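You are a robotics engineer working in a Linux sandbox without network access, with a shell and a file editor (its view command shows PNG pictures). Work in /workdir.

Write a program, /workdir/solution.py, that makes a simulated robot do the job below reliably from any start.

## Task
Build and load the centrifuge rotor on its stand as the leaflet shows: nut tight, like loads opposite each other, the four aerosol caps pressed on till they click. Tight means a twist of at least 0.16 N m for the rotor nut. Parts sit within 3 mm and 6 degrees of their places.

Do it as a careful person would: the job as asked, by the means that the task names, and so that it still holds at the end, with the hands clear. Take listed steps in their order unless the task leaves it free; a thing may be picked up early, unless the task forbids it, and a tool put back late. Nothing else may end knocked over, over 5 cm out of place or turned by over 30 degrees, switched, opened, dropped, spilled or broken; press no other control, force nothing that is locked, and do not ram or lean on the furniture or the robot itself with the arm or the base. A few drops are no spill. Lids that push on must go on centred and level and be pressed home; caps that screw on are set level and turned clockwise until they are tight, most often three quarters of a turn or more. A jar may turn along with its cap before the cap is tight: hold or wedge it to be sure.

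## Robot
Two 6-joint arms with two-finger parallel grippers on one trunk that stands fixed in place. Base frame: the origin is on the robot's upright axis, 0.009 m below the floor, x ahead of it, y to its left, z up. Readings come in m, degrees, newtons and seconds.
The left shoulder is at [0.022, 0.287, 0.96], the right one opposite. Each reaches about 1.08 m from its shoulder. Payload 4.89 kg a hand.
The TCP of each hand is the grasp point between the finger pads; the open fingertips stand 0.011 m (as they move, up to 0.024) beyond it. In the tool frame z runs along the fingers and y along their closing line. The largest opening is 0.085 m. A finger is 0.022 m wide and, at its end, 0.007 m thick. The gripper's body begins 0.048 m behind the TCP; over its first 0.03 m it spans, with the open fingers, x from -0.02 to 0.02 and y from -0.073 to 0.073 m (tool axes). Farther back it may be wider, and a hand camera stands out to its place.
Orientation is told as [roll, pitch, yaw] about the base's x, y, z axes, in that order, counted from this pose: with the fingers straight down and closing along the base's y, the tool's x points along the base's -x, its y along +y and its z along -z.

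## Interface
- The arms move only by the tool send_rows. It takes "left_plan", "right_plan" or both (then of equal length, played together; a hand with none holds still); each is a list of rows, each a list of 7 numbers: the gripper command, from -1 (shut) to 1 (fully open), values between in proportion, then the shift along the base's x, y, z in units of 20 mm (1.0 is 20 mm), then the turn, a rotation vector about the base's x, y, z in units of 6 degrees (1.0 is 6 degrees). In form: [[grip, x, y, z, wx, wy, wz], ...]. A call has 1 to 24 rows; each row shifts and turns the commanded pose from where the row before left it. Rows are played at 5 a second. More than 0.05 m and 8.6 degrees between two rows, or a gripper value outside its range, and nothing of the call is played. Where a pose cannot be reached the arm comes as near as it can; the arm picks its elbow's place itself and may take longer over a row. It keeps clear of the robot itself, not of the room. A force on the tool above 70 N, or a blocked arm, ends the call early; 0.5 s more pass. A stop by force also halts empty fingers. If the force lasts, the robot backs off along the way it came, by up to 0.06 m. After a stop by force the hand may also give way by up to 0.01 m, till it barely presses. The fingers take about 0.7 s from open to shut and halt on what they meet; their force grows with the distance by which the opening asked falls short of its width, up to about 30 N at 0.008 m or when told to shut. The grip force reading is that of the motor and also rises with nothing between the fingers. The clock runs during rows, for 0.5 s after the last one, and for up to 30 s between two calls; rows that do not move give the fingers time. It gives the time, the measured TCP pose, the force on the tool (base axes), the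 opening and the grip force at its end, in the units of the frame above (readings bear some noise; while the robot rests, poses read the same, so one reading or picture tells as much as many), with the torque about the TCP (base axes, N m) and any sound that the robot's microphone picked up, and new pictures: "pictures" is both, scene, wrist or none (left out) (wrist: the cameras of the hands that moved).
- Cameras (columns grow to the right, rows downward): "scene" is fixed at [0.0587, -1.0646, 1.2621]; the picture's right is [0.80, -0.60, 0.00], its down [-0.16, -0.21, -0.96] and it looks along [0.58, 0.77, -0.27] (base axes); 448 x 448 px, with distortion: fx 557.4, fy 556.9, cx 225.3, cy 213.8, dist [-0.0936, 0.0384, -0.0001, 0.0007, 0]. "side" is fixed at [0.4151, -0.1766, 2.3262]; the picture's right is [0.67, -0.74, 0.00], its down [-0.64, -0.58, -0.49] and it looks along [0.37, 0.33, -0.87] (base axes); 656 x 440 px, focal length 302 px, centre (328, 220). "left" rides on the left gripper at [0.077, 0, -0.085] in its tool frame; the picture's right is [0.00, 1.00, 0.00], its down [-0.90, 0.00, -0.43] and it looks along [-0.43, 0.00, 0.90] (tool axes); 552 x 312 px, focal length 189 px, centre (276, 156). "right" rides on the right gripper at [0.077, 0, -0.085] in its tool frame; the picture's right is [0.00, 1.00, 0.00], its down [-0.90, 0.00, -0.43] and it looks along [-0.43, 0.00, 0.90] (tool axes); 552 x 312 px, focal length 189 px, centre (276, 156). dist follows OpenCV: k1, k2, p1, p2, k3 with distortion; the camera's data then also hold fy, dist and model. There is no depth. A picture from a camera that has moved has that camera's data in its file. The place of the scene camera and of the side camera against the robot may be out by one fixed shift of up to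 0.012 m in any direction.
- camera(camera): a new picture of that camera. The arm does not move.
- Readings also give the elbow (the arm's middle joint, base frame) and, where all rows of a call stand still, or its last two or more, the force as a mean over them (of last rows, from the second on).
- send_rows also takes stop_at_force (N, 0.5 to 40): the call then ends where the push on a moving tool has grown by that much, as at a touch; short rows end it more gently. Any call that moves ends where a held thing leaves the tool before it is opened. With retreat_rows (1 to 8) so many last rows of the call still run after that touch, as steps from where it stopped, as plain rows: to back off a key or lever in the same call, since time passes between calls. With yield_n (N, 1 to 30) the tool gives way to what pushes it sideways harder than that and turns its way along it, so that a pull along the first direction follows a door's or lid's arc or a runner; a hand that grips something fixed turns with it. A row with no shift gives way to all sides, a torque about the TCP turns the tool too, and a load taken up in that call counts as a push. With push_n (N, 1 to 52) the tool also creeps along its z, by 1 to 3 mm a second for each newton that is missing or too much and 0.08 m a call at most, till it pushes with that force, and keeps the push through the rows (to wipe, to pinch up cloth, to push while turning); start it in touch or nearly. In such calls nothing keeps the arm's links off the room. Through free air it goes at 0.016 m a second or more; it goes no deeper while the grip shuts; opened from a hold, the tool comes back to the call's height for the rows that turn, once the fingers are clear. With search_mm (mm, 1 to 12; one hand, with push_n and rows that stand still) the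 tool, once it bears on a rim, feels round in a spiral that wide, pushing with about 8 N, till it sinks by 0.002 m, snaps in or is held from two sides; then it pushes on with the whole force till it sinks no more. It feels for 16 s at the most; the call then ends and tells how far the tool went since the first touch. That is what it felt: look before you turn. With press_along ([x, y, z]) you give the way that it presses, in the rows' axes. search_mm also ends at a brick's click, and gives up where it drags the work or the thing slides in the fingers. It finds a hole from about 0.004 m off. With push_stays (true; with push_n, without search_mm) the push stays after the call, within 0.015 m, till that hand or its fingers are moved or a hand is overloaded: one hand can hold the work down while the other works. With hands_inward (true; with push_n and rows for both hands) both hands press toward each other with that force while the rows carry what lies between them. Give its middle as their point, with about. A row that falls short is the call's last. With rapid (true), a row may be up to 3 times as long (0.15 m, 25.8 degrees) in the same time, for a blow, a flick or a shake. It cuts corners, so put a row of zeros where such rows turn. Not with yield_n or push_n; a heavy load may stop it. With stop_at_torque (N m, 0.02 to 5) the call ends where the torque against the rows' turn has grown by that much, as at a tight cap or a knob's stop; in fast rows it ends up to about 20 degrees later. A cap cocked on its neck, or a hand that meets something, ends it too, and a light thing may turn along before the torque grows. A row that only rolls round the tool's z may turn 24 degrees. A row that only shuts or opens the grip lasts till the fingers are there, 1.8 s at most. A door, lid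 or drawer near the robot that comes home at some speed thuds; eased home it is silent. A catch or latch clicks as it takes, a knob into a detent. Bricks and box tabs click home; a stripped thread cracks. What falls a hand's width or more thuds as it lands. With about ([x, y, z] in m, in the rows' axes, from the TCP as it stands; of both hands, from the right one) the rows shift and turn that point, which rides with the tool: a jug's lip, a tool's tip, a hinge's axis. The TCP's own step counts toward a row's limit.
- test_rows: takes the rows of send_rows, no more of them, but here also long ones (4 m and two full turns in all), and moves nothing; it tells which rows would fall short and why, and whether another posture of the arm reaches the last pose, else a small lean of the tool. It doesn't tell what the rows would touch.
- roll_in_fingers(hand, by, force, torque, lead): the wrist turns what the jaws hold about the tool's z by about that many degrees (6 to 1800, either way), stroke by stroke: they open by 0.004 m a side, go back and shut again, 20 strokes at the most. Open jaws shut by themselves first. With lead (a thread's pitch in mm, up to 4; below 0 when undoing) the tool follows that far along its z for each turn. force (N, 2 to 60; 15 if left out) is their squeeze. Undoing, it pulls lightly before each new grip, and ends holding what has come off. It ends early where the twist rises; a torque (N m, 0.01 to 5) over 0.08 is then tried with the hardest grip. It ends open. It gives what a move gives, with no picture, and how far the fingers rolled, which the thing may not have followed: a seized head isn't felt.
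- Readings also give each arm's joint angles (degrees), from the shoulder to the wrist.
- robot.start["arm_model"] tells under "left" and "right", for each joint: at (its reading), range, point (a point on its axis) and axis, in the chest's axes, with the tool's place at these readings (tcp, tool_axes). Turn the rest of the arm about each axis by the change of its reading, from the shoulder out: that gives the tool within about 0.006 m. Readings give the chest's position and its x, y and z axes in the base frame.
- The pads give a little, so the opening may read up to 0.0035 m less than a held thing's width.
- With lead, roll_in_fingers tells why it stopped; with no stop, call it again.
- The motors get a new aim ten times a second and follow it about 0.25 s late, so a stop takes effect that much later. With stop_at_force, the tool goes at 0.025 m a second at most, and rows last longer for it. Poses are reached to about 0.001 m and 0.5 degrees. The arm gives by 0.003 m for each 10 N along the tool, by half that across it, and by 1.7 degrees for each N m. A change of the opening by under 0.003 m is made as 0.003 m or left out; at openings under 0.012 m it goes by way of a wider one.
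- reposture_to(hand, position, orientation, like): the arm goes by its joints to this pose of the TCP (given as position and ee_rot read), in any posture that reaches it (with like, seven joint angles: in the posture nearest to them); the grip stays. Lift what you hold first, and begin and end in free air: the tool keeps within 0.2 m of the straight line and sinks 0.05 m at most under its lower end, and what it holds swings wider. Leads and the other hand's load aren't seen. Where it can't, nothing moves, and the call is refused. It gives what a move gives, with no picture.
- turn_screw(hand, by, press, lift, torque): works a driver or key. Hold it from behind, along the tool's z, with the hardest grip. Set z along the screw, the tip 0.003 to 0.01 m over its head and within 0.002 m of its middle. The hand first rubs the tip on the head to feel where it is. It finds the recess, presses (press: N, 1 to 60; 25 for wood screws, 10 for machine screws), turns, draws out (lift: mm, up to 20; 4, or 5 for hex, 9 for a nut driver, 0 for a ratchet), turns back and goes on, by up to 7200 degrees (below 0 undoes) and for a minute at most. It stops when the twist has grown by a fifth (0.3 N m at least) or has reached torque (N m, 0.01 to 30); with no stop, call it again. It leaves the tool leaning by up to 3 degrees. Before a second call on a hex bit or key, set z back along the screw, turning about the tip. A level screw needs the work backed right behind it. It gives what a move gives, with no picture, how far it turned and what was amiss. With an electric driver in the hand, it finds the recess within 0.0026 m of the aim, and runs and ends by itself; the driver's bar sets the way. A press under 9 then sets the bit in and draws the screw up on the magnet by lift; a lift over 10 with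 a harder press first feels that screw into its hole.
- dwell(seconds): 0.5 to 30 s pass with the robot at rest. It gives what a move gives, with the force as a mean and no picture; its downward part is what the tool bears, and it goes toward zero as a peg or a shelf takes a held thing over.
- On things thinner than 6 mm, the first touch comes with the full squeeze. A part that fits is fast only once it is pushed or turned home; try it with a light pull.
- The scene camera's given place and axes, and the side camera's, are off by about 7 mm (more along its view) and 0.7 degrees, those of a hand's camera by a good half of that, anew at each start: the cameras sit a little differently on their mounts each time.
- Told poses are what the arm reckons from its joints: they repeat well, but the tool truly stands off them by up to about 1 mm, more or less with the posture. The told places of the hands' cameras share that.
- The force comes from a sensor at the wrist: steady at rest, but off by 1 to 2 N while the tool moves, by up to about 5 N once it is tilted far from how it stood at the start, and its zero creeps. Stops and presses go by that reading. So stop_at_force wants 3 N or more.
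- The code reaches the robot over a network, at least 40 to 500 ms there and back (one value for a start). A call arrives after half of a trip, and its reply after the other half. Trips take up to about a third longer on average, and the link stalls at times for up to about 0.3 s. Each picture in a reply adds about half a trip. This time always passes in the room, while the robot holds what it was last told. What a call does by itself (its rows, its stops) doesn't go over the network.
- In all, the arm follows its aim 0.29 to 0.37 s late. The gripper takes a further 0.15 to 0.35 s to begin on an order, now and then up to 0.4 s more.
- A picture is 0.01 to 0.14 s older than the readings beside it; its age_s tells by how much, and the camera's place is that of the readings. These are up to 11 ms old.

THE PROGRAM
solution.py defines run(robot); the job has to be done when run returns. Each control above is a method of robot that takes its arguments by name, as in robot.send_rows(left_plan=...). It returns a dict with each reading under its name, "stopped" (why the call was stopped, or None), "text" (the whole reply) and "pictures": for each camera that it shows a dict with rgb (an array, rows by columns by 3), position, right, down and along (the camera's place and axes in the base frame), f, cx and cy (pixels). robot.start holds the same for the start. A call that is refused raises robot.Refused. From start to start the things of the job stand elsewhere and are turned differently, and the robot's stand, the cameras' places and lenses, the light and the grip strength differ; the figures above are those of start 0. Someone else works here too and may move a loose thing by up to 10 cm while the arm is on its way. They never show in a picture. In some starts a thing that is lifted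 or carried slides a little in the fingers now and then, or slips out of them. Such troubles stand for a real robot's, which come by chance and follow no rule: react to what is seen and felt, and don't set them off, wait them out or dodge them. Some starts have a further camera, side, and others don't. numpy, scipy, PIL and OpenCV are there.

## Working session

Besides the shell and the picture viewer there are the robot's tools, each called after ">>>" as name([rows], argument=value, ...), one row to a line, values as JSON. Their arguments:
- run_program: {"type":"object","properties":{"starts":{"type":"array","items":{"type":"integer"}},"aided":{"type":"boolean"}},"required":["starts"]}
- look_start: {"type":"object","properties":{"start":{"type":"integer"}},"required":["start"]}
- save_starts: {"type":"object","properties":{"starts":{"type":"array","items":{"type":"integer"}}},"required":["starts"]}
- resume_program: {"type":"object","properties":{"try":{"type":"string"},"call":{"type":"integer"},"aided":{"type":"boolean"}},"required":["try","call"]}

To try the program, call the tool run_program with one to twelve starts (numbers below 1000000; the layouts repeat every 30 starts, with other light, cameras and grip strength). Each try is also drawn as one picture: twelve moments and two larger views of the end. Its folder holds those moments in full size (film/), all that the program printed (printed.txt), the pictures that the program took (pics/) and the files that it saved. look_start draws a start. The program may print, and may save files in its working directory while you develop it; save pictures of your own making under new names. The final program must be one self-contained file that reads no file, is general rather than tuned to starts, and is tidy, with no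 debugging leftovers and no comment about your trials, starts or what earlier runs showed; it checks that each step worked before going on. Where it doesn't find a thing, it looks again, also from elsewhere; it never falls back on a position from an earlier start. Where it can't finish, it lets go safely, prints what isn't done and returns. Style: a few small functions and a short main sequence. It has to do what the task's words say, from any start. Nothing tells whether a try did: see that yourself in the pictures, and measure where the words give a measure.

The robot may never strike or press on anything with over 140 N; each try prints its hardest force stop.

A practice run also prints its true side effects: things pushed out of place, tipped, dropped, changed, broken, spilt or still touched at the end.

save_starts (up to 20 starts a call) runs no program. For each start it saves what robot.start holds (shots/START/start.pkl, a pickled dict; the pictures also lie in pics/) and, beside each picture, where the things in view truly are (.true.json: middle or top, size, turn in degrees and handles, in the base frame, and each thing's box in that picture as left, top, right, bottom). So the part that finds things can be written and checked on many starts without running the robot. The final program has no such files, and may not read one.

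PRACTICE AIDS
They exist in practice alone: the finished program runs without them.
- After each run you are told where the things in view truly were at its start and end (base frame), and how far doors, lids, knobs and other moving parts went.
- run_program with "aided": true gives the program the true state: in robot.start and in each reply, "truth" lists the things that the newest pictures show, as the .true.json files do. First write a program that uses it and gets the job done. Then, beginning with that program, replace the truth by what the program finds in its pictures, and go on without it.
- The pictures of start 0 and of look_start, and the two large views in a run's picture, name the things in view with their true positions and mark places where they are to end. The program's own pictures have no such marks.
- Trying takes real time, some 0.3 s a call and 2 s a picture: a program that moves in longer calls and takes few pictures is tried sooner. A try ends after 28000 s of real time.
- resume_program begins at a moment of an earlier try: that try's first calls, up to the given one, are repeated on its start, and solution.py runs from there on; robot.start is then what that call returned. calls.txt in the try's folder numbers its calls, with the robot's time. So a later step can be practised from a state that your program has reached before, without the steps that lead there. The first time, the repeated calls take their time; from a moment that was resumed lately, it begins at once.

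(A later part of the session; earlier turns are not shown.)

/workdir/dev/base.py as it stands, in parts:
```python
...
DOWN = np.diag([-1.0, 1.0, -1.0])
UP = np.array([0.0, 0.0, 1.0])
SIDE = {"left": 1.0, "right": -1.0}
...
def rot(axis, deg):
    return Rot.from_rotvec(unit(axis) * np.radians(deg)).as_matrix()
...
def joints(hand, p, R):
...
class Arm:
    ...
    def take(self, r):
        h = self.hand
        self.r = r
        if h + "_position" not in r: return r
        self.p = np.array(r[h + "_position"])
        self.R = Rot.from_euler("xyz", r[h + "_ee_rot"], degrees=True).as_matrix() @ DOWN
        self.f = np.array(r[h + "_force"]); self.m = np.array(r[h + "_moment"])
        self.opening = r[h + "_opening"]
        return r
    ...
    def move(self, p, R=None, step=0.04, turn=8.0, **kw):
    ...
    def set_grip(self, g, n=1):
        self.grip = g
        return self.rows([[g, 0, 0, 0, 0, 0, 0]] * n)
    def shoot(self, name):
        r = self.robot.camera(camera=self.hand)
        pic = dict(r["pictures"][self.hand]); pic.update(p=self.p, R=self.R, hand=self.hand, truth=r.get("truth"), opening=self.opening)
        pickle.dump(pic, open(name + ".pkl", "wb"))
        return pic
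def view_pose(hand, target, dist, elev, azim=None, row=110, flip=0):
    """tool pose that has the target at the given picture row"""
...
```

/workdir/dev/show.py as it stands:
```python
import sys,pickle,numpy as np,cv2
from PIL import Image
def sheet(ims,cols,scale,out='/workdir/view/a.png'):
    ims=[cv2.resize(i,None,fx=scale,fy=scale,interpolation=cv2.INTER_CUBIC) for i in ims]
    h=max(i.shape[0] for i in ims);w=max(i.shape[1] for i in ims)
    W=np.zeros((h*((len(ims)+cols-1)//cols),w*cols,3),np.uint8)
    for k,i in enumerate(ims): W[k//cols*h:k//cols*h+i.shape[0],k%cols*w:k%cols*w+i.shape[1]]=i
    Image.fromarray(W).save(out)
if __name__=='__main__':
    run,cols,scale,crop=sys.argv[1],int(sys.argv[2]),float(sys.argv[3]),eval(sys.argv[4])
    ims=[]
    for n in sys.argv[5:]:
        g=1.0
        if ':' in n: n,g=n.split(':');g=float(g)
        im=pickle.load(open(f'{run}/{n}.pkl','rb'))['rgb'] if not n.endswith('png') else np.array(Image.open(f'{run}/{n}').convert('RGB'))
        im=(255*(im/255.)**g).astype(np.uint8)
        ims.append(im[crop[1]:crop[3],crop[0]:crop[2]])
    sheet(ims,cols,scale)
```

View /workdir/view/a.png

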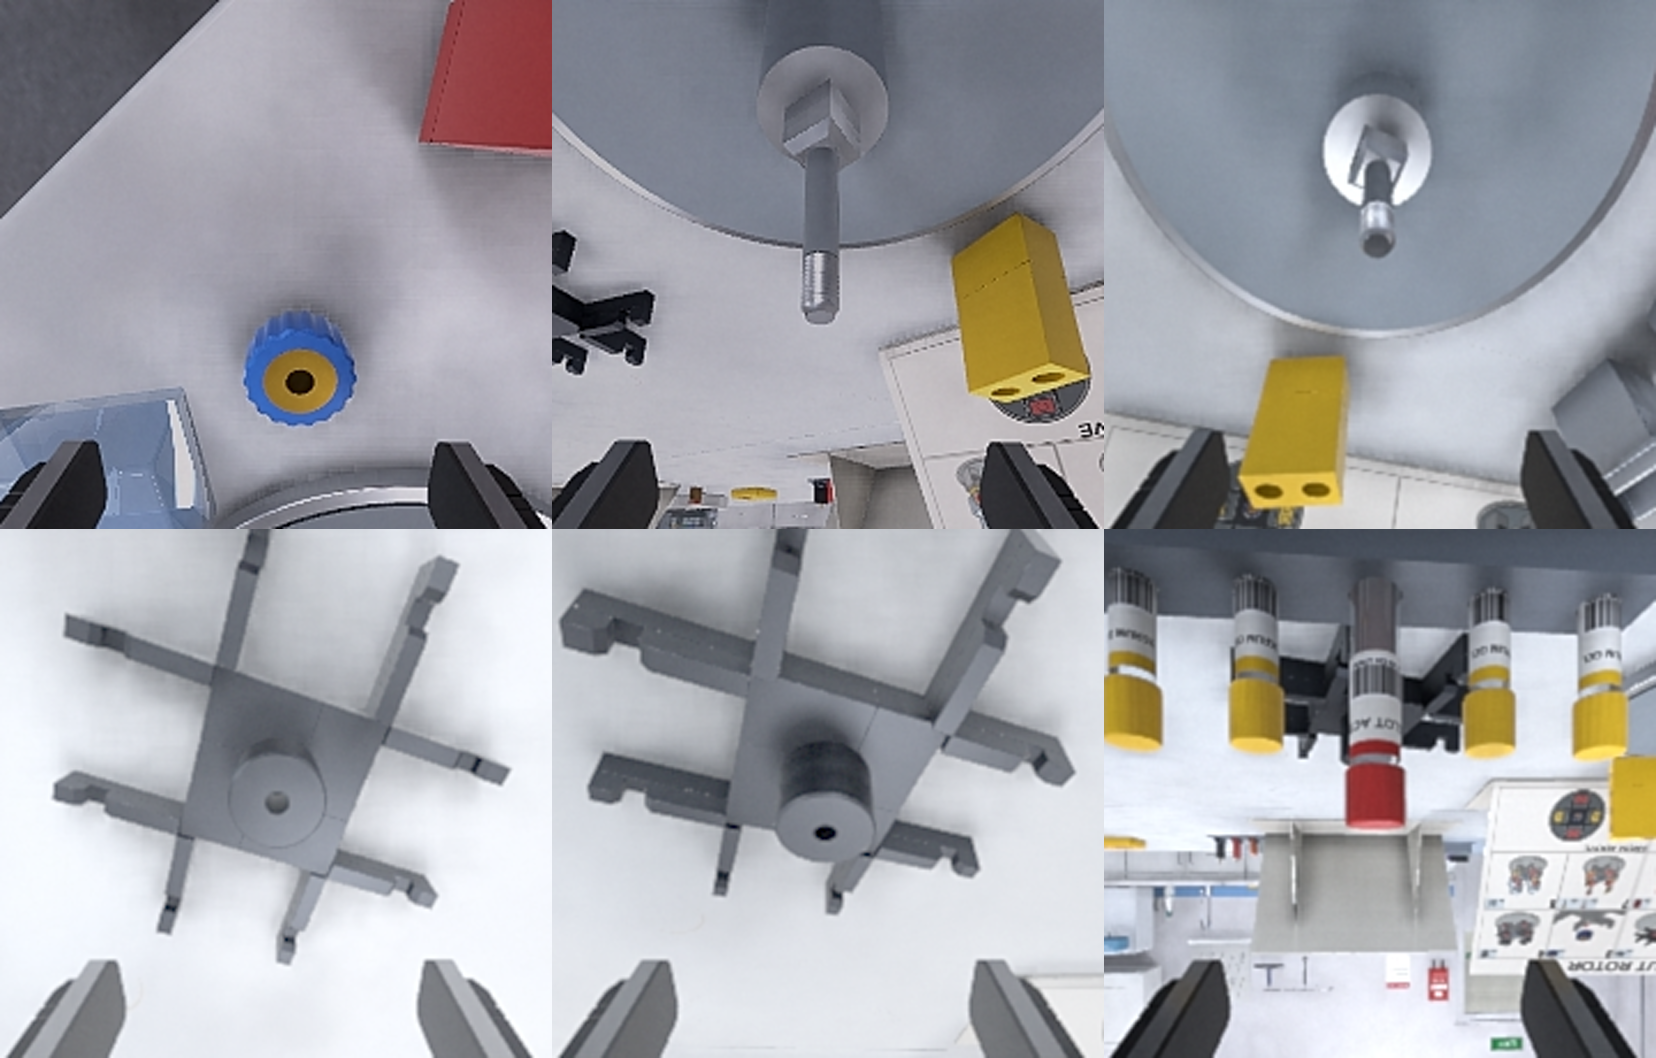

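View /workdir/view/b.png

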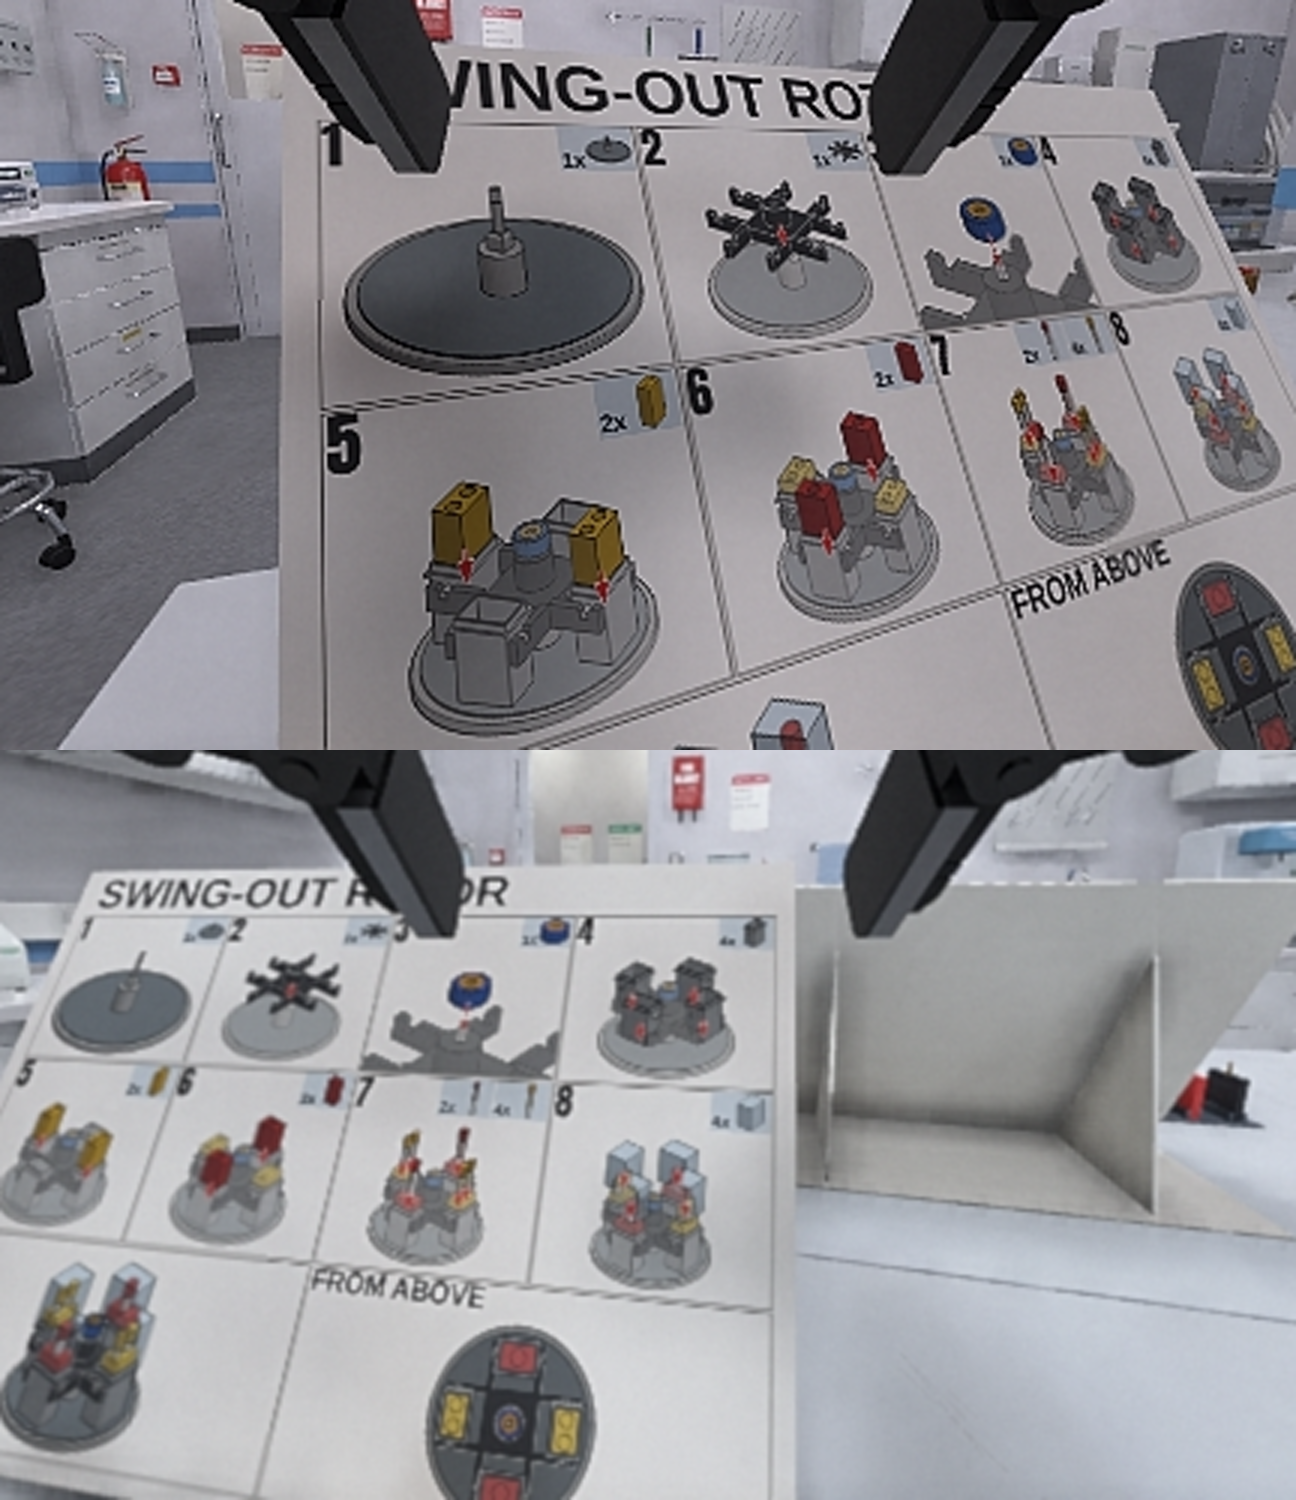

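```bash
cd /workdir && cat > dev/ex2.py <<'E'
def go(a, p, R):
    q0 = joints(a.hand, a.p, a.R); q1 = joints(a.hand, p, R)
    if abs(q0[5]-q1[5]) > 100:
        Rm = a.R @ rot(UP, -SIDE[a.hand]*(q1[5]-q0[5])/2)
        print("mid", q0[5].round(), joints(a.hand, a.p, Rm)[5].round(), q1[5].round())
        a.move(a.p, Rm)
    return a.move(p, R)
def visit(a, name, t, dist, el, az=None, row=110, flip=0, safe=0.93):
    p, R = view_pose(a.hand, t, dist, el, az, row, flip)
    q = joints(a.hand, p, R)
    if q is None or q[2] < 12 or abs(q[5])>172:
        print(name, "unreachable"); return
    if a.p[2] < safe:
        a.move([*a.p[:2], safe+0.01])
    if p[2] < safe:
        go(a, np.array([*p[:2], safe+0.01]), R)
    r = go(a, p, R)
    a.set_grip(a.grip, 2)
    if r["stopped"]: print(name, r["stopped"])
    a.shoot(name)
def run(robot):
    L, Rr = Arm(robot, "left"), Arm(robot, "right")
    k = 0
    for az, el in [(-20, 88), (60, 88), (130, 88), (60, 55), (-20, 50), (-90, 55), (-150, 88)]:
        visit(L, f"L{k}", (0.72, 0.13, 0.78), 0.26, el, az, row=130); k += 1
    for az, el in [(-160, 55), (-85, 55), (5, 55), (95, 55)]:
        visit(L, f"C{k}", (0.63, 0.21, 0.77), 0.17, el, az, row=100); k += 1
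    for az, el in [(70, 35), (25, 50), (-65, 50)]:
        visit(L, f"B{k}", (0.624, 0.341, 0.80), 0.125, el, az, row=70); k += 1
    visit(L, "red", (0.66, 0.097, 0.83), 0.10, 80, row=80)
    visit(L, "yel", (0.973, 0.318, 0.83), 0.11, 62, row=80)
    visit(L, "nut2", (0.67, 0.015, 0.76), 0.13, 40, 20, row=70)
    visit(L, "stand3", (0.849, -0.04, 0.81), 0.13, 25, 0, row=70)
    L.move([0.65, 0.0, 1.0])
    L.move([0.6, 0.1, 1.05], DOWN)
    for i, (az, el) in enumerate([(90, 0), (40, 5)]):
        visit(Rr, f"G{i}", (0.58, 0.1, 1.14), 0.28, el, az, row=130)
    print(L.p, L.R)
    L.move([0.6, 0.1, 1.05], rot(UP, 40) @ DOWN)
    Rr.shoot("G2"); print(L.p, L.R)
    L.set_grip(-0.2, 6); print(L.opening)
    Rr.shoot("G3"); L.shoot("half")
    L.set_grip(-1, 6); print(L.opening)
    Rr.shoot("G4"); L.shoot("shut")
    L.move([0.55, 0.35, 1.05], DOWN)
    k = 0
    for az, el in [(100, 88), (80, 55), (10, 50), (-50, 55), (-100, 88), (10, 88)]:
        visit(Rr, f"R{k}", (0.85, -0.28, 0.77), 0.26, el, az, row=130); k += 1
    visit(Rr, "cross3", (0.89, -0.36, 0.765), 0.13, 45, -10, row=70)
    visit(Rr, "cross4", (0.83, -0.30, 0.765), 0.13, 45, 80, row=70)
    visit(Rr, "tubes2", (0.732, -0.3, 0.82), 0.12, 70, row=70)
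E
cat dev/base.py dev/ex2.py > solution.py
```

```text
(no output)
```

>>> run_program(starts=[0], aided=true)

```text
start 0: the program ran to its end; ended at 185 s after 135 calls; force stops 0; side effects: none; picture: runs/005_start0/film.png
truly, at the start (base frame, m): rotor stand middle [0.849, -0.04, 0.804], turned -86.0 degrees; rotor cross middle [0.89, -0.305, 0.772], turned -100.0 degrees; rotor bucket middle [0.933, 0.159, 0.786], turned -90.0 degrees; yellow tube adapter middle [0.996, -0.015, 0.791], turned 29.0 degrees; short yellow sample tube middle [0.727, -0.243, 0.795], turned -86.0 degrees; short yellow sample tube middle [0.73, -0.281, 0.795], turned -86.0 degrees; rotor bucket middle [0.849, 0.154, 0.786], turned -155.0 degrees; red tube adapter middle [0.66, 0.097, 0.791], turned 141.0 degrees; long red sample tube middle [0.732, -0.319, 0.808], turned -86.0 degrees; rotor bucket middle [0.624, 0.341, 0.786], turned -109.0 degrees; yellow tube adapter middle [0.973, 0.318, 0.791], turned 17.0 degrees; short yellow sample tube middle [0.734, -0.357, 0.795], turned -86.0 degrees; short yellow sample tube middle [0.737, -0.395, 0.795], turned -86.0 degrees; rotor bucket middle [0.895, 0.316, 0.786], turned -173.0 degrees; red tube adapter middle [0.775, 0.131, 0.791], turned -140.0 degrees; long red sample tube middle [0.739, -0.433, 0.808], turned -86.0 degrees
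truly, at the end (base frame, m): rotor stand middle [0.849, -0.04, 0.804], turned -86.0 degrees; rotor cross middle [0.89, -0.305, 0.772], turned -100.0 degrees; rotor bucket middle [0.933, 0.159, 0.786], turned -90.0 degrees; yellow tube adapter middle [0.996, -0.015, 0.791], turned 29.0 degrees; short yellow sample tube middle [0.727, -0.243, 0.795], turned -86.0 degrees; short yellow sample tube middle [0.73, -0.281, 0.795], turned -86.0 degrees; rotor bucket middle [0.849, 0.154, 0.786], turned -155.0 degrees; red tube adapter middle [0.66, 0.097, 0.791], turned 141.0 degrees; long red sample tube middle [0.732, -0.319, 0.808], turned -86.0 degrees; rotor bucket middle [0.624, 0.341, 0.786], turned -109.0 degrees; yellow tube adapter middle [0.973, 0.318, 0.791], turned 17.0 degrees; short yellow sample tube middle [0.734, -0.357, 0.795], turned -86.0 degrees; short yellow sample tube middle [0.737, -0.395, 0.795], turned -86.0 degrees; rotor bucket middle [0.895, 0.316, 0.786], turned -173.0 degrees; red tube adapter middle [0.775, 0.131, 0.791], turned -140.0 degrees; long red sample tube middle [0.739, -0.433, 0.808], turned -86.0 degrees
mid -87.0 -37.0 13.0
mid 19.0 -31.0 -81.0
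[0.5989 0.0998 1.0506] [[-9.99998477e-01 -6.09233293e-06 -1.74531773e-03]
 [ 0.00000000e+00  9.99993908e-01 -3.49065142e-03]
 [ 1.74532837e-03 -3.49064610e-03 -9.99992385e-01]]
[0.6012 0.0991 1.0489] [[-0.76716398 -0.64144963 -0.00133896]
 [-0.64144865  0.76716515 -0.00111954]
 [ 0.00174533  0.         -0.99999848]]
0.0343
0.0
R5 unreachable
```

```bash
cd /workdir && python3 dev/show.py runs/005_start0 4 2.4 "(186,10,366,190)" C7 C8 C9 C10 B11:0.7 B12:0.7 B13:0.7 red yel nut2 stand3 tubes2; python3 - <<'E'
import sys;sys.path.insert(0,'dev')
from show import *
ims=[(255*(pickle.load(open(f'runs/005_start0/{n}.pkl','rb'))['rgb'][30:260,156:396][::-1,::-1]/255)**.6).astype(np.uint8) for n in ['G0','G1','G2','G4']]
sheet(ims,4,1.8,'view/b.png')
E
```

```text
(no output)
```

View /workdir/view/a.png

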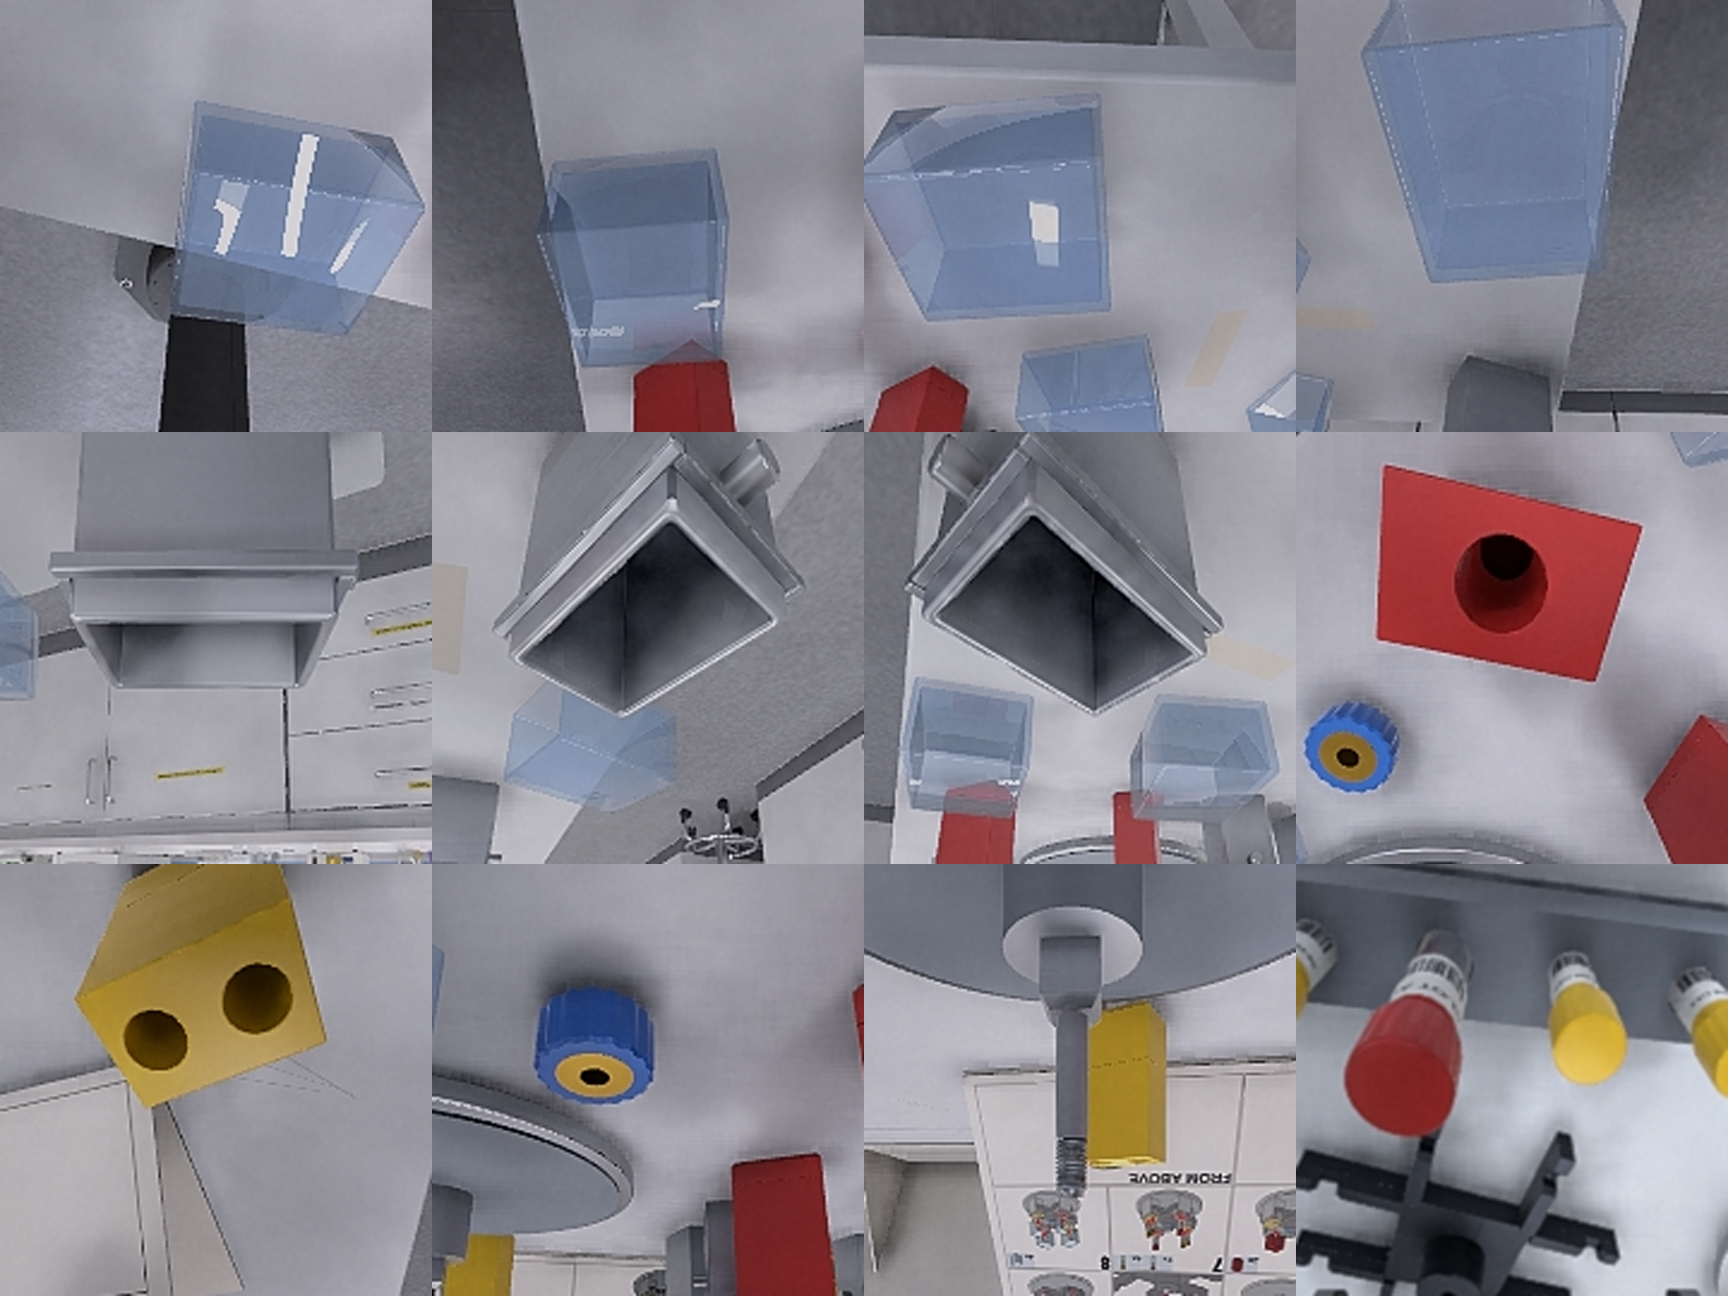

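View /workdir/view/b.png

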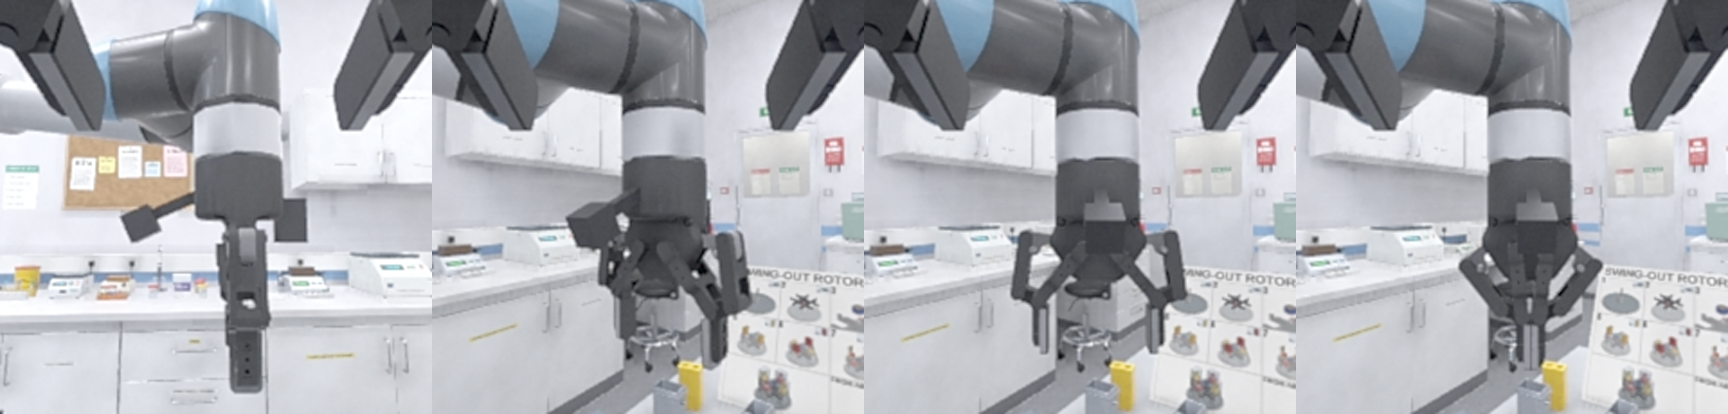

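```bash
cd /workdir && cat > dev/vis.py <<'E'
from base import *
def pose(p=(0, 0, 0), R=np.eye(3)):
    T = np.eye(4); T[:3, :3] = R; T[:3, 3] = p
    return T
def apply(T, pts):
    return pts @ T[:3, :3].T + T[:3, 3]
def nudge(x):
    return pose(x[:3], Rot.from_rotvec(x[3:6]).as_matrix())
inv = np.linalg.inv
class Prism:
    def __init__(self, outline, z0, z1, T=np.eye(4), solid=True):
        a = np.asarray(outline, float); n = len(a); b = np.roll(a, -1, 0)
        side = np.c_[(b - a)[:, 1], (a - b)[:, 0], np.zeros(n)]
        side /= np.linalg.norm(side, axis=1)[:, None]
        lift = lambda xy, z: np.c_[xy, np.full(n, z)]
        up = np.tile(UP, (n, 1))
        edges = [(lift(a, z1), lift(b, z1), side if solid else up, up, np.ones(n))]
        if solid:
            edges += [(lift(a, z0), lift(b, z0), side, -up, np.ones(n)),
                      (lift(a, z0), lift(a, z1), side, np.roll(side, 1, 0), np.full(n, n < 9))]
        p, q, n1, n2, sharp = (np.concatenate(c) for c in zip(*edges))
        count = np.maximum(1, (np.linalg.norm(q - p, axis=1) / 0.00213).round()).astype(int)
        i = np.repeat(np.arange(len(p)), count)
        t = np.concatenate([(np.arange(c) + 0.5) / c for c in count])[:, None]
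        R = T[:3, :3]
        self.pts = apply(T, p[i] + t * (q - p)[i])
        self.dirs = ((q - p) / np.linalg.norm(q - p, axis=1)[:, None])[i] @ R.T
        self.n1, self.n2, self.sharp = n1[i] @ R.T, n2[i] @ R.T, sharp[i] > 0
        self.normals = np.r_[side, [UP, -UP]] @ R.T
        self.offsets = np.r_[(side[:, :2] * a).sum(1), z1, -z0] + self.normals @ T[:3, 3]
        self.solid = solid
    def hides(self, pts, eye):
        a = pts @ self.normals.T - self.offsets + 2e-4
        b = eye @ self.normals.T - self.offsets + 2e-4
        t = a / (a - b + 1e-15)
        enter = np.where(a > b, t, 0).max(1); leave = np.where(a < b, t, 1).min(1)
        return np.maximum(enter, 0) < np.minimum(leave, 1)
def box(sx, sy, z0, z1, x=0, y=0, **kw):
    return Prism(np.array([[-1, -1], [1, -1], [1, 1], [-1, 1]]) * [sx / 2, sy / 2] + [x, y], z0, z1, **kw)
def disc(d, z0, z1, x=0, y=0, **kw):
    n = int(4 * round(3 + 130 * d)); t = np.arange(n) * 2 * np.pi / n
    return Prism(np.c_[np.cos(t), np.sin(t)] * d / 2 / np.cos(np.pi / n) ** 0.7 + [x, y], z0, z1, **kw)
class Shape:
    def __init__(self, *prisms):
        self.solids = [p for p in prisms if p.solid]
        for k in ("pts", "dirs", "n1", "n2", "sharp"):
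            setattr(self, k, np.concatenate([getattr(p, k) for p in prisms]))
    def hides(self, pts, eye):
        return np.any([s.hides(pts, eye) for s in self.solids], 0)
    def seen(self, eye):
        ray = eye - self.pts
        f1, f2 = (ray * self.n1).sum(1) > 0, (ray * self.n2).sum(1) > 0
        i = np.flatnonzero(np.where(self.sharp, f1 | f2, f1 ^ f2))
        return i[~self.hides(self.pts[i], eye)]
class View:
    def __init__(self, pic):
        self.rgb = pic["rgb"]; self.pic = pic
        axes = Rot.from_matrix(np.c_[pic["right"], pic["down"], pic["along"]]).as_matrix()
        self.told = pose(pic["position"], axes)
        self.T = self.told
        self.f, self.c = pic["f"], np.array([pic["cx"], pic["cy"]]) - 0.5
        self.lab = cv2.cvtColor(self.rgb.astype(np.float32) / 255, cv2.COLOR_RGB2Lab)
        self.smooth = cv2.GaussianBlur(self.lab, (0, 0), 0.6)
        self.k = 0
    def project(self, pts, T=np.eye(4)):
        q = apply(inv(self.T) @ T, pts)
        n = q[..., :2] / np.maximum(q[..., 2:], 1e-3)
        return self.f * n * (1 + self.k * (n ** 2).sum(-1, keepdims=True)) + self.c
    def edges(self, shape, T, others=()):
        i = shape.seen(apply(inv(T), self.T[:3, 3]))
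        uv = self.project(shape.pts[i], T)
        i = i[((uv > 3) & (uv < np.array(self.rgb.shape[1::-1]) - 4)).all(1)]
        for s, S in others:
            i = i[~s.hides(apply(inv(S) @ T, shape.pts[i]), apply(inv(S), self.T[:3, 3]))]
        uv = self.project(shape.pts[i], T)
        t = self.project(shape.pts[i] + 1e-4 * shape.dirs[i], T) - uv
        return i, uv, t[:, ::-1] * [1, -1] / (np.linalg.norm(t, axis=1)[:, None] + 1e-12)
    def nearest_edge(self, uv, n, reach):
        s = np.arange(-np.ceil(reach) - 1.5, np.ceil(reach) + 1.6, 0.5)
        prof = 0
        for a in (-1, 0, 1):
            g = (uv[:, None] + s[:, None] * n[:, None] + a * (n[:, ::-1] * [1, -1])[:, None]).astype(np.float32)
            prof = prof + cv2.remap(self.smooth, g[..., 0], g[..., 1], cv2.INTER_CUBIC, borderMode=cv2.BORDER_REPLICATE) / 3
        g = np.linalg.norm(prof[:, 2:] - prof[:, :-2], axis=2)
        mid, s = g[:, 1:-1], s[2:-2]
        peak = (mid >= g[:, :-2]) & (mid > g[:, 2:])
        worth = peak * np.sqrt(mid) * np.exp(-0.5 * (s / (0.7 * reach)) ** 2)
        k = worth.argmax(1); r = np.arange(len(k))
        a, b, c = g[r, k], g[r, k + 1], g[r, k + 2]
        return s[k] + np.clip(0.25 * (a - c) / (a - 2 * b + c - 1e-9), -.25, .25), b * peak[r, k]
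def gripper_shape(opening):
    h = opening / 2; tip = 0.011 + 0.013 * (1 - (opening / 0.085) ** 2)
    P = []
    for s in (-1, 1):
        P += [box(0.025, 0.011, tip - 0.04, tip + 0.001, y=s * (h + 0.004)), box(0.025, 0.018, tip - 0.045, tip - 0.012, y=s * (h + 0.008)),
              box(0.044, 0.06, -0.1, tip - 0.040, y=s * (h + 0.008))]
    return Shape(*P, box(0.07, 0.08, -0.14, -0.068))
def fit(scene, x, prior, reaches=(6, 4, 3, 2, 1.5, 1.5)):
    """scene(x) -> list of (view, shape, T, others); sets view.T as needed"""
    x = np.array(x, float); x0 = x.copy(); prior = np.asarray(prior, float)
    for reach in reaches:
        found = []
        for v, s, T, others in scene(x):
            i, uv, n = v.edges(s, T, others)
            if len(i):
                d, g = v.nearest_edge(uv, n, reach)
            else: d = g = np.zeros(0)
            found.append((i, uv + d[:, None] * n, n, g ** 2 / (g ** 2 + 9)))
        res = lambda x: np.concatenate([((v.project(s.pts[np.minimum(i,len(s.pts)-1)], T) - uv) * n).sum(1) for (v, s, T, _), (i, uv, n, _) in zip(scene(x), found)])
        w0 = np.concatenate([f[3] for f in found])
        r = res(x)
        J = np.array([(res(x + 1e-6 * e) - r) / 1e-6 for e in np.eye(len(x))]).T
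        dx = np.zeros(len(x))
        for _ in range(5):
            w = w0 / (1 + ((r + J @ dx) / (0.3 * reach)) ** 2) ** 2
            H = J.T @ (J * w[:, None]) + np.diag(prior ** -2.0)
            dx = -np.linalg.solve(H, J.T @ (w * r) + (x - x0) / prior ** 2)
        x += dx
    r = r + J @ dx
    return x, np.sqrt((w * r * r).sum() / w.sum()), np.mean(w0 * (abs(r) < 0.7)), np.sqrt(np.diag(inv(H)))
def load(run, n):
    v = View(pickle.load(open(f"/workdir/runs/{run}/{n}.pkl", "rb"))); v.name = n
    v.tool = pose(v.pic["p"], v.pic["R"]); v.grip = (gripper_shape(v.pic["opening"]), v.tool); v.hand = v.pic["hand"]
    return v
def overlay(v, items, scale=5, half=None, gamma=1.0, size=None, draw=True):
    im = (255 * (v.rgb / 255) ** gamma).astype(np.uint8)
    uv = np.concatenate([v.edges(s, T, [v.grip] + [o for o in items if o[1] is not T])[1] for s, T in items])
    if not len(uv): uv = np.array([[276., 156]])
    c = (uv.min(0) + uv.max(0)) / 2
    if half is None: half = max(uv.max(0) - uv.min(0)) / 2 + 6
    if size: scale = size / 2 / half
    n = size or int(2 * half * scale)
    M = np.array([[scale, 0, n / 2 - scale * c[0]], [0, scale, n / 2 - scale * c[1]]])
    im = cv2.warpAffine(im, M, (n, n), flags=cv2.INTER_CUBIC)
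    if draw:
        for p in uv @ M[:, :2].T + M[:, 2]: cv2.circle(im, (int(p[0] * 16), int(p[1] * 16)), 14, (0, 255, 0), -1, cv2.LINE_AA, 4)
    return im
E
cat > dev/cal1.py <<'E'
from vis import *
from show import sheet
import glob,os
V=[load('005_start0',os.path.basename(f)[:-4]) for f in sorted(glob.glob('/workdir/runs/005_start0/*.pkl'))]+[load('004_start0',os.path.basename(f)[:-4]) for f in sorted(glob.glob('/workdir/runs/004_start0/*.pkl'))]
L=[v for v in V if v.hand=='left' and (v.name[0] in 'LC' or v.name in('red','yel','cap1','cap2','stand1'))]
A=[(0.66,0.097,141),(0.775,0.131,-140),(0.973,0.318,17),(0.996,-0.015,29)]
def scene(x):
    sh=Shape(box(x[8],x[9],0,x[10]))
    items=[(sh,pose((x[12+3*k],x[13+3*k],x[11]),rot(UP,np.degrees(x[14+3*k])))) for k in range(4)]
    out=[]
    for v in L:
        v.T=v.told@nudge(x[:6]); v.f=189.3*(1+x[6]); v.k=x[7]
        out+=[(v,s,T,[v.grip]+[o for o in items if o[1] is not T]) for s,T in items]
    return out
x=[0]*8+[.029,.045,.083,.749]+[a for p in A for a in (p[0],p[1],np.radians(p[2]))]
np.set_printoptions(precision=5,suppress=True,linewidth=150)
for pf in (0.02,1e-6):
    r=fit(scene,x,[.01]*3+[.02]*3+[pf,pf]+[.001]*3+[.002]+[.002,.002,.02]*4,(12,9,6,4,3,2,1.5,1.5))
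    print(r[0],r[1],r[2],r[3][:12])
E
cd dev && time python3 cal1.py
```

```text
[ 0.00207  0.00144  0.00656  0.00517  0.0017  -0.00552 -0.00087 -0.00006  0.02872  0.04468  0.08038  0.75163  0.66014  0.09733  2.46064  0.77459
  0.13075 -2.44246  0.97271  0.31824  0.29206  0.9963  -0.01557  0.50549] 0.16818951540739646 0.863023290008244 [0.00007 0.0001  0.00014 0.00033 0.00027 0.00026 0.00066 0.      0.00005 0.00006 0.00011 0.00013]
[ 0.00205  0.00144  0.0064   0.00521  0.00178 -0.00554 -0.       0.       0.02872  0.04469  0.0804   0.75161  0.66014  0.09731  2.46075  0.77459
  0.13075 -2.44248  0.97267  0.31823  0.29181  0.99623 -0.01555  0.50579] 0.1687056836211619 0.8636044003980988 [0.00007 0.0001  0.00009 0.00034 0.00027 0.00026 0.      0.      0.00005 0.00006 0.00011 0.00013]
real	0m2.110s
user	0m3.444s
sys	0m0.244s
```

```bash
cd /workdir/dev && cat > geo.py <<'E'
from vis import *
from show import sheet
import glob,os,sys
np.set_printoptions(precision=2,suppress=True,linewidth=150)
V=[load('005_start0',os.path.basename(f)[:-4]) for f in sorted(glob.glob('/workdir/runs/005_start0/*.pkl'))]+[load('004_start0',os.path.basename(f)[:-4]) for f in sorted(glob.glob('/workdir/runs/004_start0/*.pkl'))]
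N={v.name:v for v in V}
CAL={'left':[0.00205,0.00144,0.0064,0.00521,0.00178,-0.00554],'right':[0]*6}
if os.path.exists('calR.npy'): CAL['right']=np.load('calR.npy')
for v in V: v.T=v.told@nudge(np.array(CAL[v.hand]))
def geo(make,g,p,names,reaches=(6,4,3,2,1.5,1.5),cal=False,gamma=1,gp=0.002,zp=0.0003):
    vs=[N[n] for n in names.split()]
    keys=list(g)
    def scene(x):
        sh=make(**dict(zip(keys,x[10:]))); T=pose(x[:3],rot(UP,np.degrees(x[3])))
        for v in vs:
            if cal: v.T=v.told@nudge(x[4:10]+CAL[v.hand])
        return [(v,sh,T,[v.grip]) for v in vs]
    x=[*p[:3],np.radians(p[3])]+[0]*6+[g[k]/1000 for k in keys]
    x,rms,sup,sd=fit(scene,x,[.005,.005,zp,.1]+[.01]*6+[gp]*len(keys),reaches)
    print('pose',x[:3]*1000,np.degrees(x[3]).round(1),'cal',x[4:10]*1000,'rms %.2f sup %.2f'%(rms,sup)); print({k:round(float(a*1000),2) for k,a in zip(keys,x[10:])})
    return x,[overlay(v,[(s,T)],size=420,gamma=gamma) for v,s,T,_ in scene(x)]
def stand(D,h,Dm,hm,dc,hc,sq,hs,ds,ht): return Shape(disc(D,0,h),disc(Dm,0,hm),disc(dc,hm,hc),box(sq,sq,hc,hs),disc(ds,hs,ht))
def cross(dh,hh,P,hp,t,a,n0,n1,L,hn,he,db):
    ps=[disc(dh,hp,hh),box(P,P,0,hp),disc(db,0,hh,solid=False)]
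    for k in range(4):
        for s in(-1,1):
            T=pose(R=rot(UP,90*k))
            ps+=[box(n0-P/2,t,0,hp,(n0+P/2)/2,s*a,T=T),box(n1-n0,t,0,hn,(n0+n1)/2,s*a,T=T),box(L-n1,t,0,he,(L+n1)/2,s*a,T=T)]
    return Shape(*ps)
def bucket(a,b,h,la,lb,l0,l1,dp,hp,lp,ia,ib,hi):
    return Shape(box(a,b,0,h),box(la,lb,l0,l1),disc(dp,-lp/2,lp/2,T=pose((0,0,hp),rot([1,0,0],90))),box(ia,ib,0,h,solid=False))
def nut(d,h,di,db): return Shape(disc(d,0,h),disc(di,0,h,solid=False),disc(db,0,h,solid=False))
def block(a,b,h): return Shape(box(a,b,0,h))
def red(d): return Shape(box(.0287,.0447,.003,.083),disc(d,0,.083,solid=False))
def yel(d,s): return Shape(box(.0287,.0447,.003,.083),*[disc(d,0,.083,0,k*s,solid=False) for k in(-1,1)])
def tube(d,dc,h0,h): return Shape(disc(d,0.04,h0),disc(dc,h0,h))
E
cat > g1.py <<'E'
from geo import *
ims=[]
x,i=geo(stand,dict(D=216,h=6,Dm=206,hm=8,dc=30,hc=52,sq=14,hs=64,ds=7,ht=110),(.849,-.04,.749,-86),'stand1 stand3 L0 L1 L2 L3 L4 L5 nut2');ims+=i[:3]
x,i=geo(bucket,dict(a=36,b=52,h=73.5,la=42,lb=58,l0=62,l1=65,dp=8,hp=53,lp=70,ia=30,ib=46,hi=73),(.624,.341,.749,-109),'B11 B12 buck1 buck2 B13',gamma=.7);ims+=i[:4]
x,i=geo(nut,dict(d=30,h=16,di=20,db=8),(.695,.011,.749,0),'nut1 nut2 red L0 L3',(16,12,8,6,4,3,2,1.5));ims+=i[:2]
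x,i=geo(red,dict(d=17),(.660,.0973,.749,141),'red L0 L1 L2');
x,i=geo(yel,dict(d=14,s=11),(.9727,.3182,.749,17),'yel',);
x,i=geo(cross,dict(dh=30,hh=46,P=66,hp=18,t=6,a=30,n0=67,n1=77,L=88,hn=10,he=26,db=8),(.89,-.305,.749,-100),'cross3 cross4 cross2 cross1 R0 R1 R2 R3 R4',(12,10,8,6,4,3,2,1.5),cal=True,gamma=.5,gp=.0005);ims+=i[:3]
sheet(ims,4,1)
E
time python3 g1.py
```

```text
pose [849.21 -40.04 749.62] -86.6 cal [0. 0. 0. 0. 0. 0.] rms 0.22 sup 0.77
{'D': 214.67, 'h': 10.42, 'Dm': 206.0, 'hm': 8.0, 'dc': 33.86, 'hc': 49.37, 'sq': 14.09, 'hs': 62.53, 'ds': 7.77, 'ht': 108.82}
pose [624.07 341.49 749.03] -109.5 cal [0. 0. 0. 0. 0. 0.] rms 0.24 sup 0.69
{'a': 35.18, 'b': 51.12, 'h': 73.9, 'la': 41.53, 'lb': 57.98, 'l0': 62.57, 'l1': 66.39, 'dp': 7.91, 'hp': 52.32, 'lp': 69.4, 'ia': 30.5, 'ib': 46.84, 'hi': 73.0}
pose [694.01  10.33 749.07] -1.4 cal [0. 0. 0. 0. 0. 0.] rms 0.21 sup 0.78
{'d': 21.8, 'h': 20.51, 'di': 21.65, 'db': 8.12}
pose [660.07  97.23 749.02] 140.5 cal [0. 0. 0. 0. 0. 0.] rms 0.18 sup 0.88
{'d': 16.93}
pose [972.66 318.2  749.2 ] 16.6 cal [0. 0. 0. 0. 0. 0.] rms 0.17 sup 0.91
{'d': 13.88, 's': 11.49}
pose [ 890.44 -304.19  749.78] -100.0 cal [ 2.82 -1.89 -5.04 -9.54 -5.27  4.54] rms 0.24 sup 0.59
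{'dh': 32.63, 'hh': 45.87, 'P': 68.98, 'hp': 21.41, 't': 7.31, 'a': 30.95, 'n0': 67.01, 'n1': 76.83, 'L': 87.43, 'hn': 11.32, 'he': 21.98, 'db': 8.07}
real	0m3.912s
user	0m5.353s
sys	0m0.220s
```

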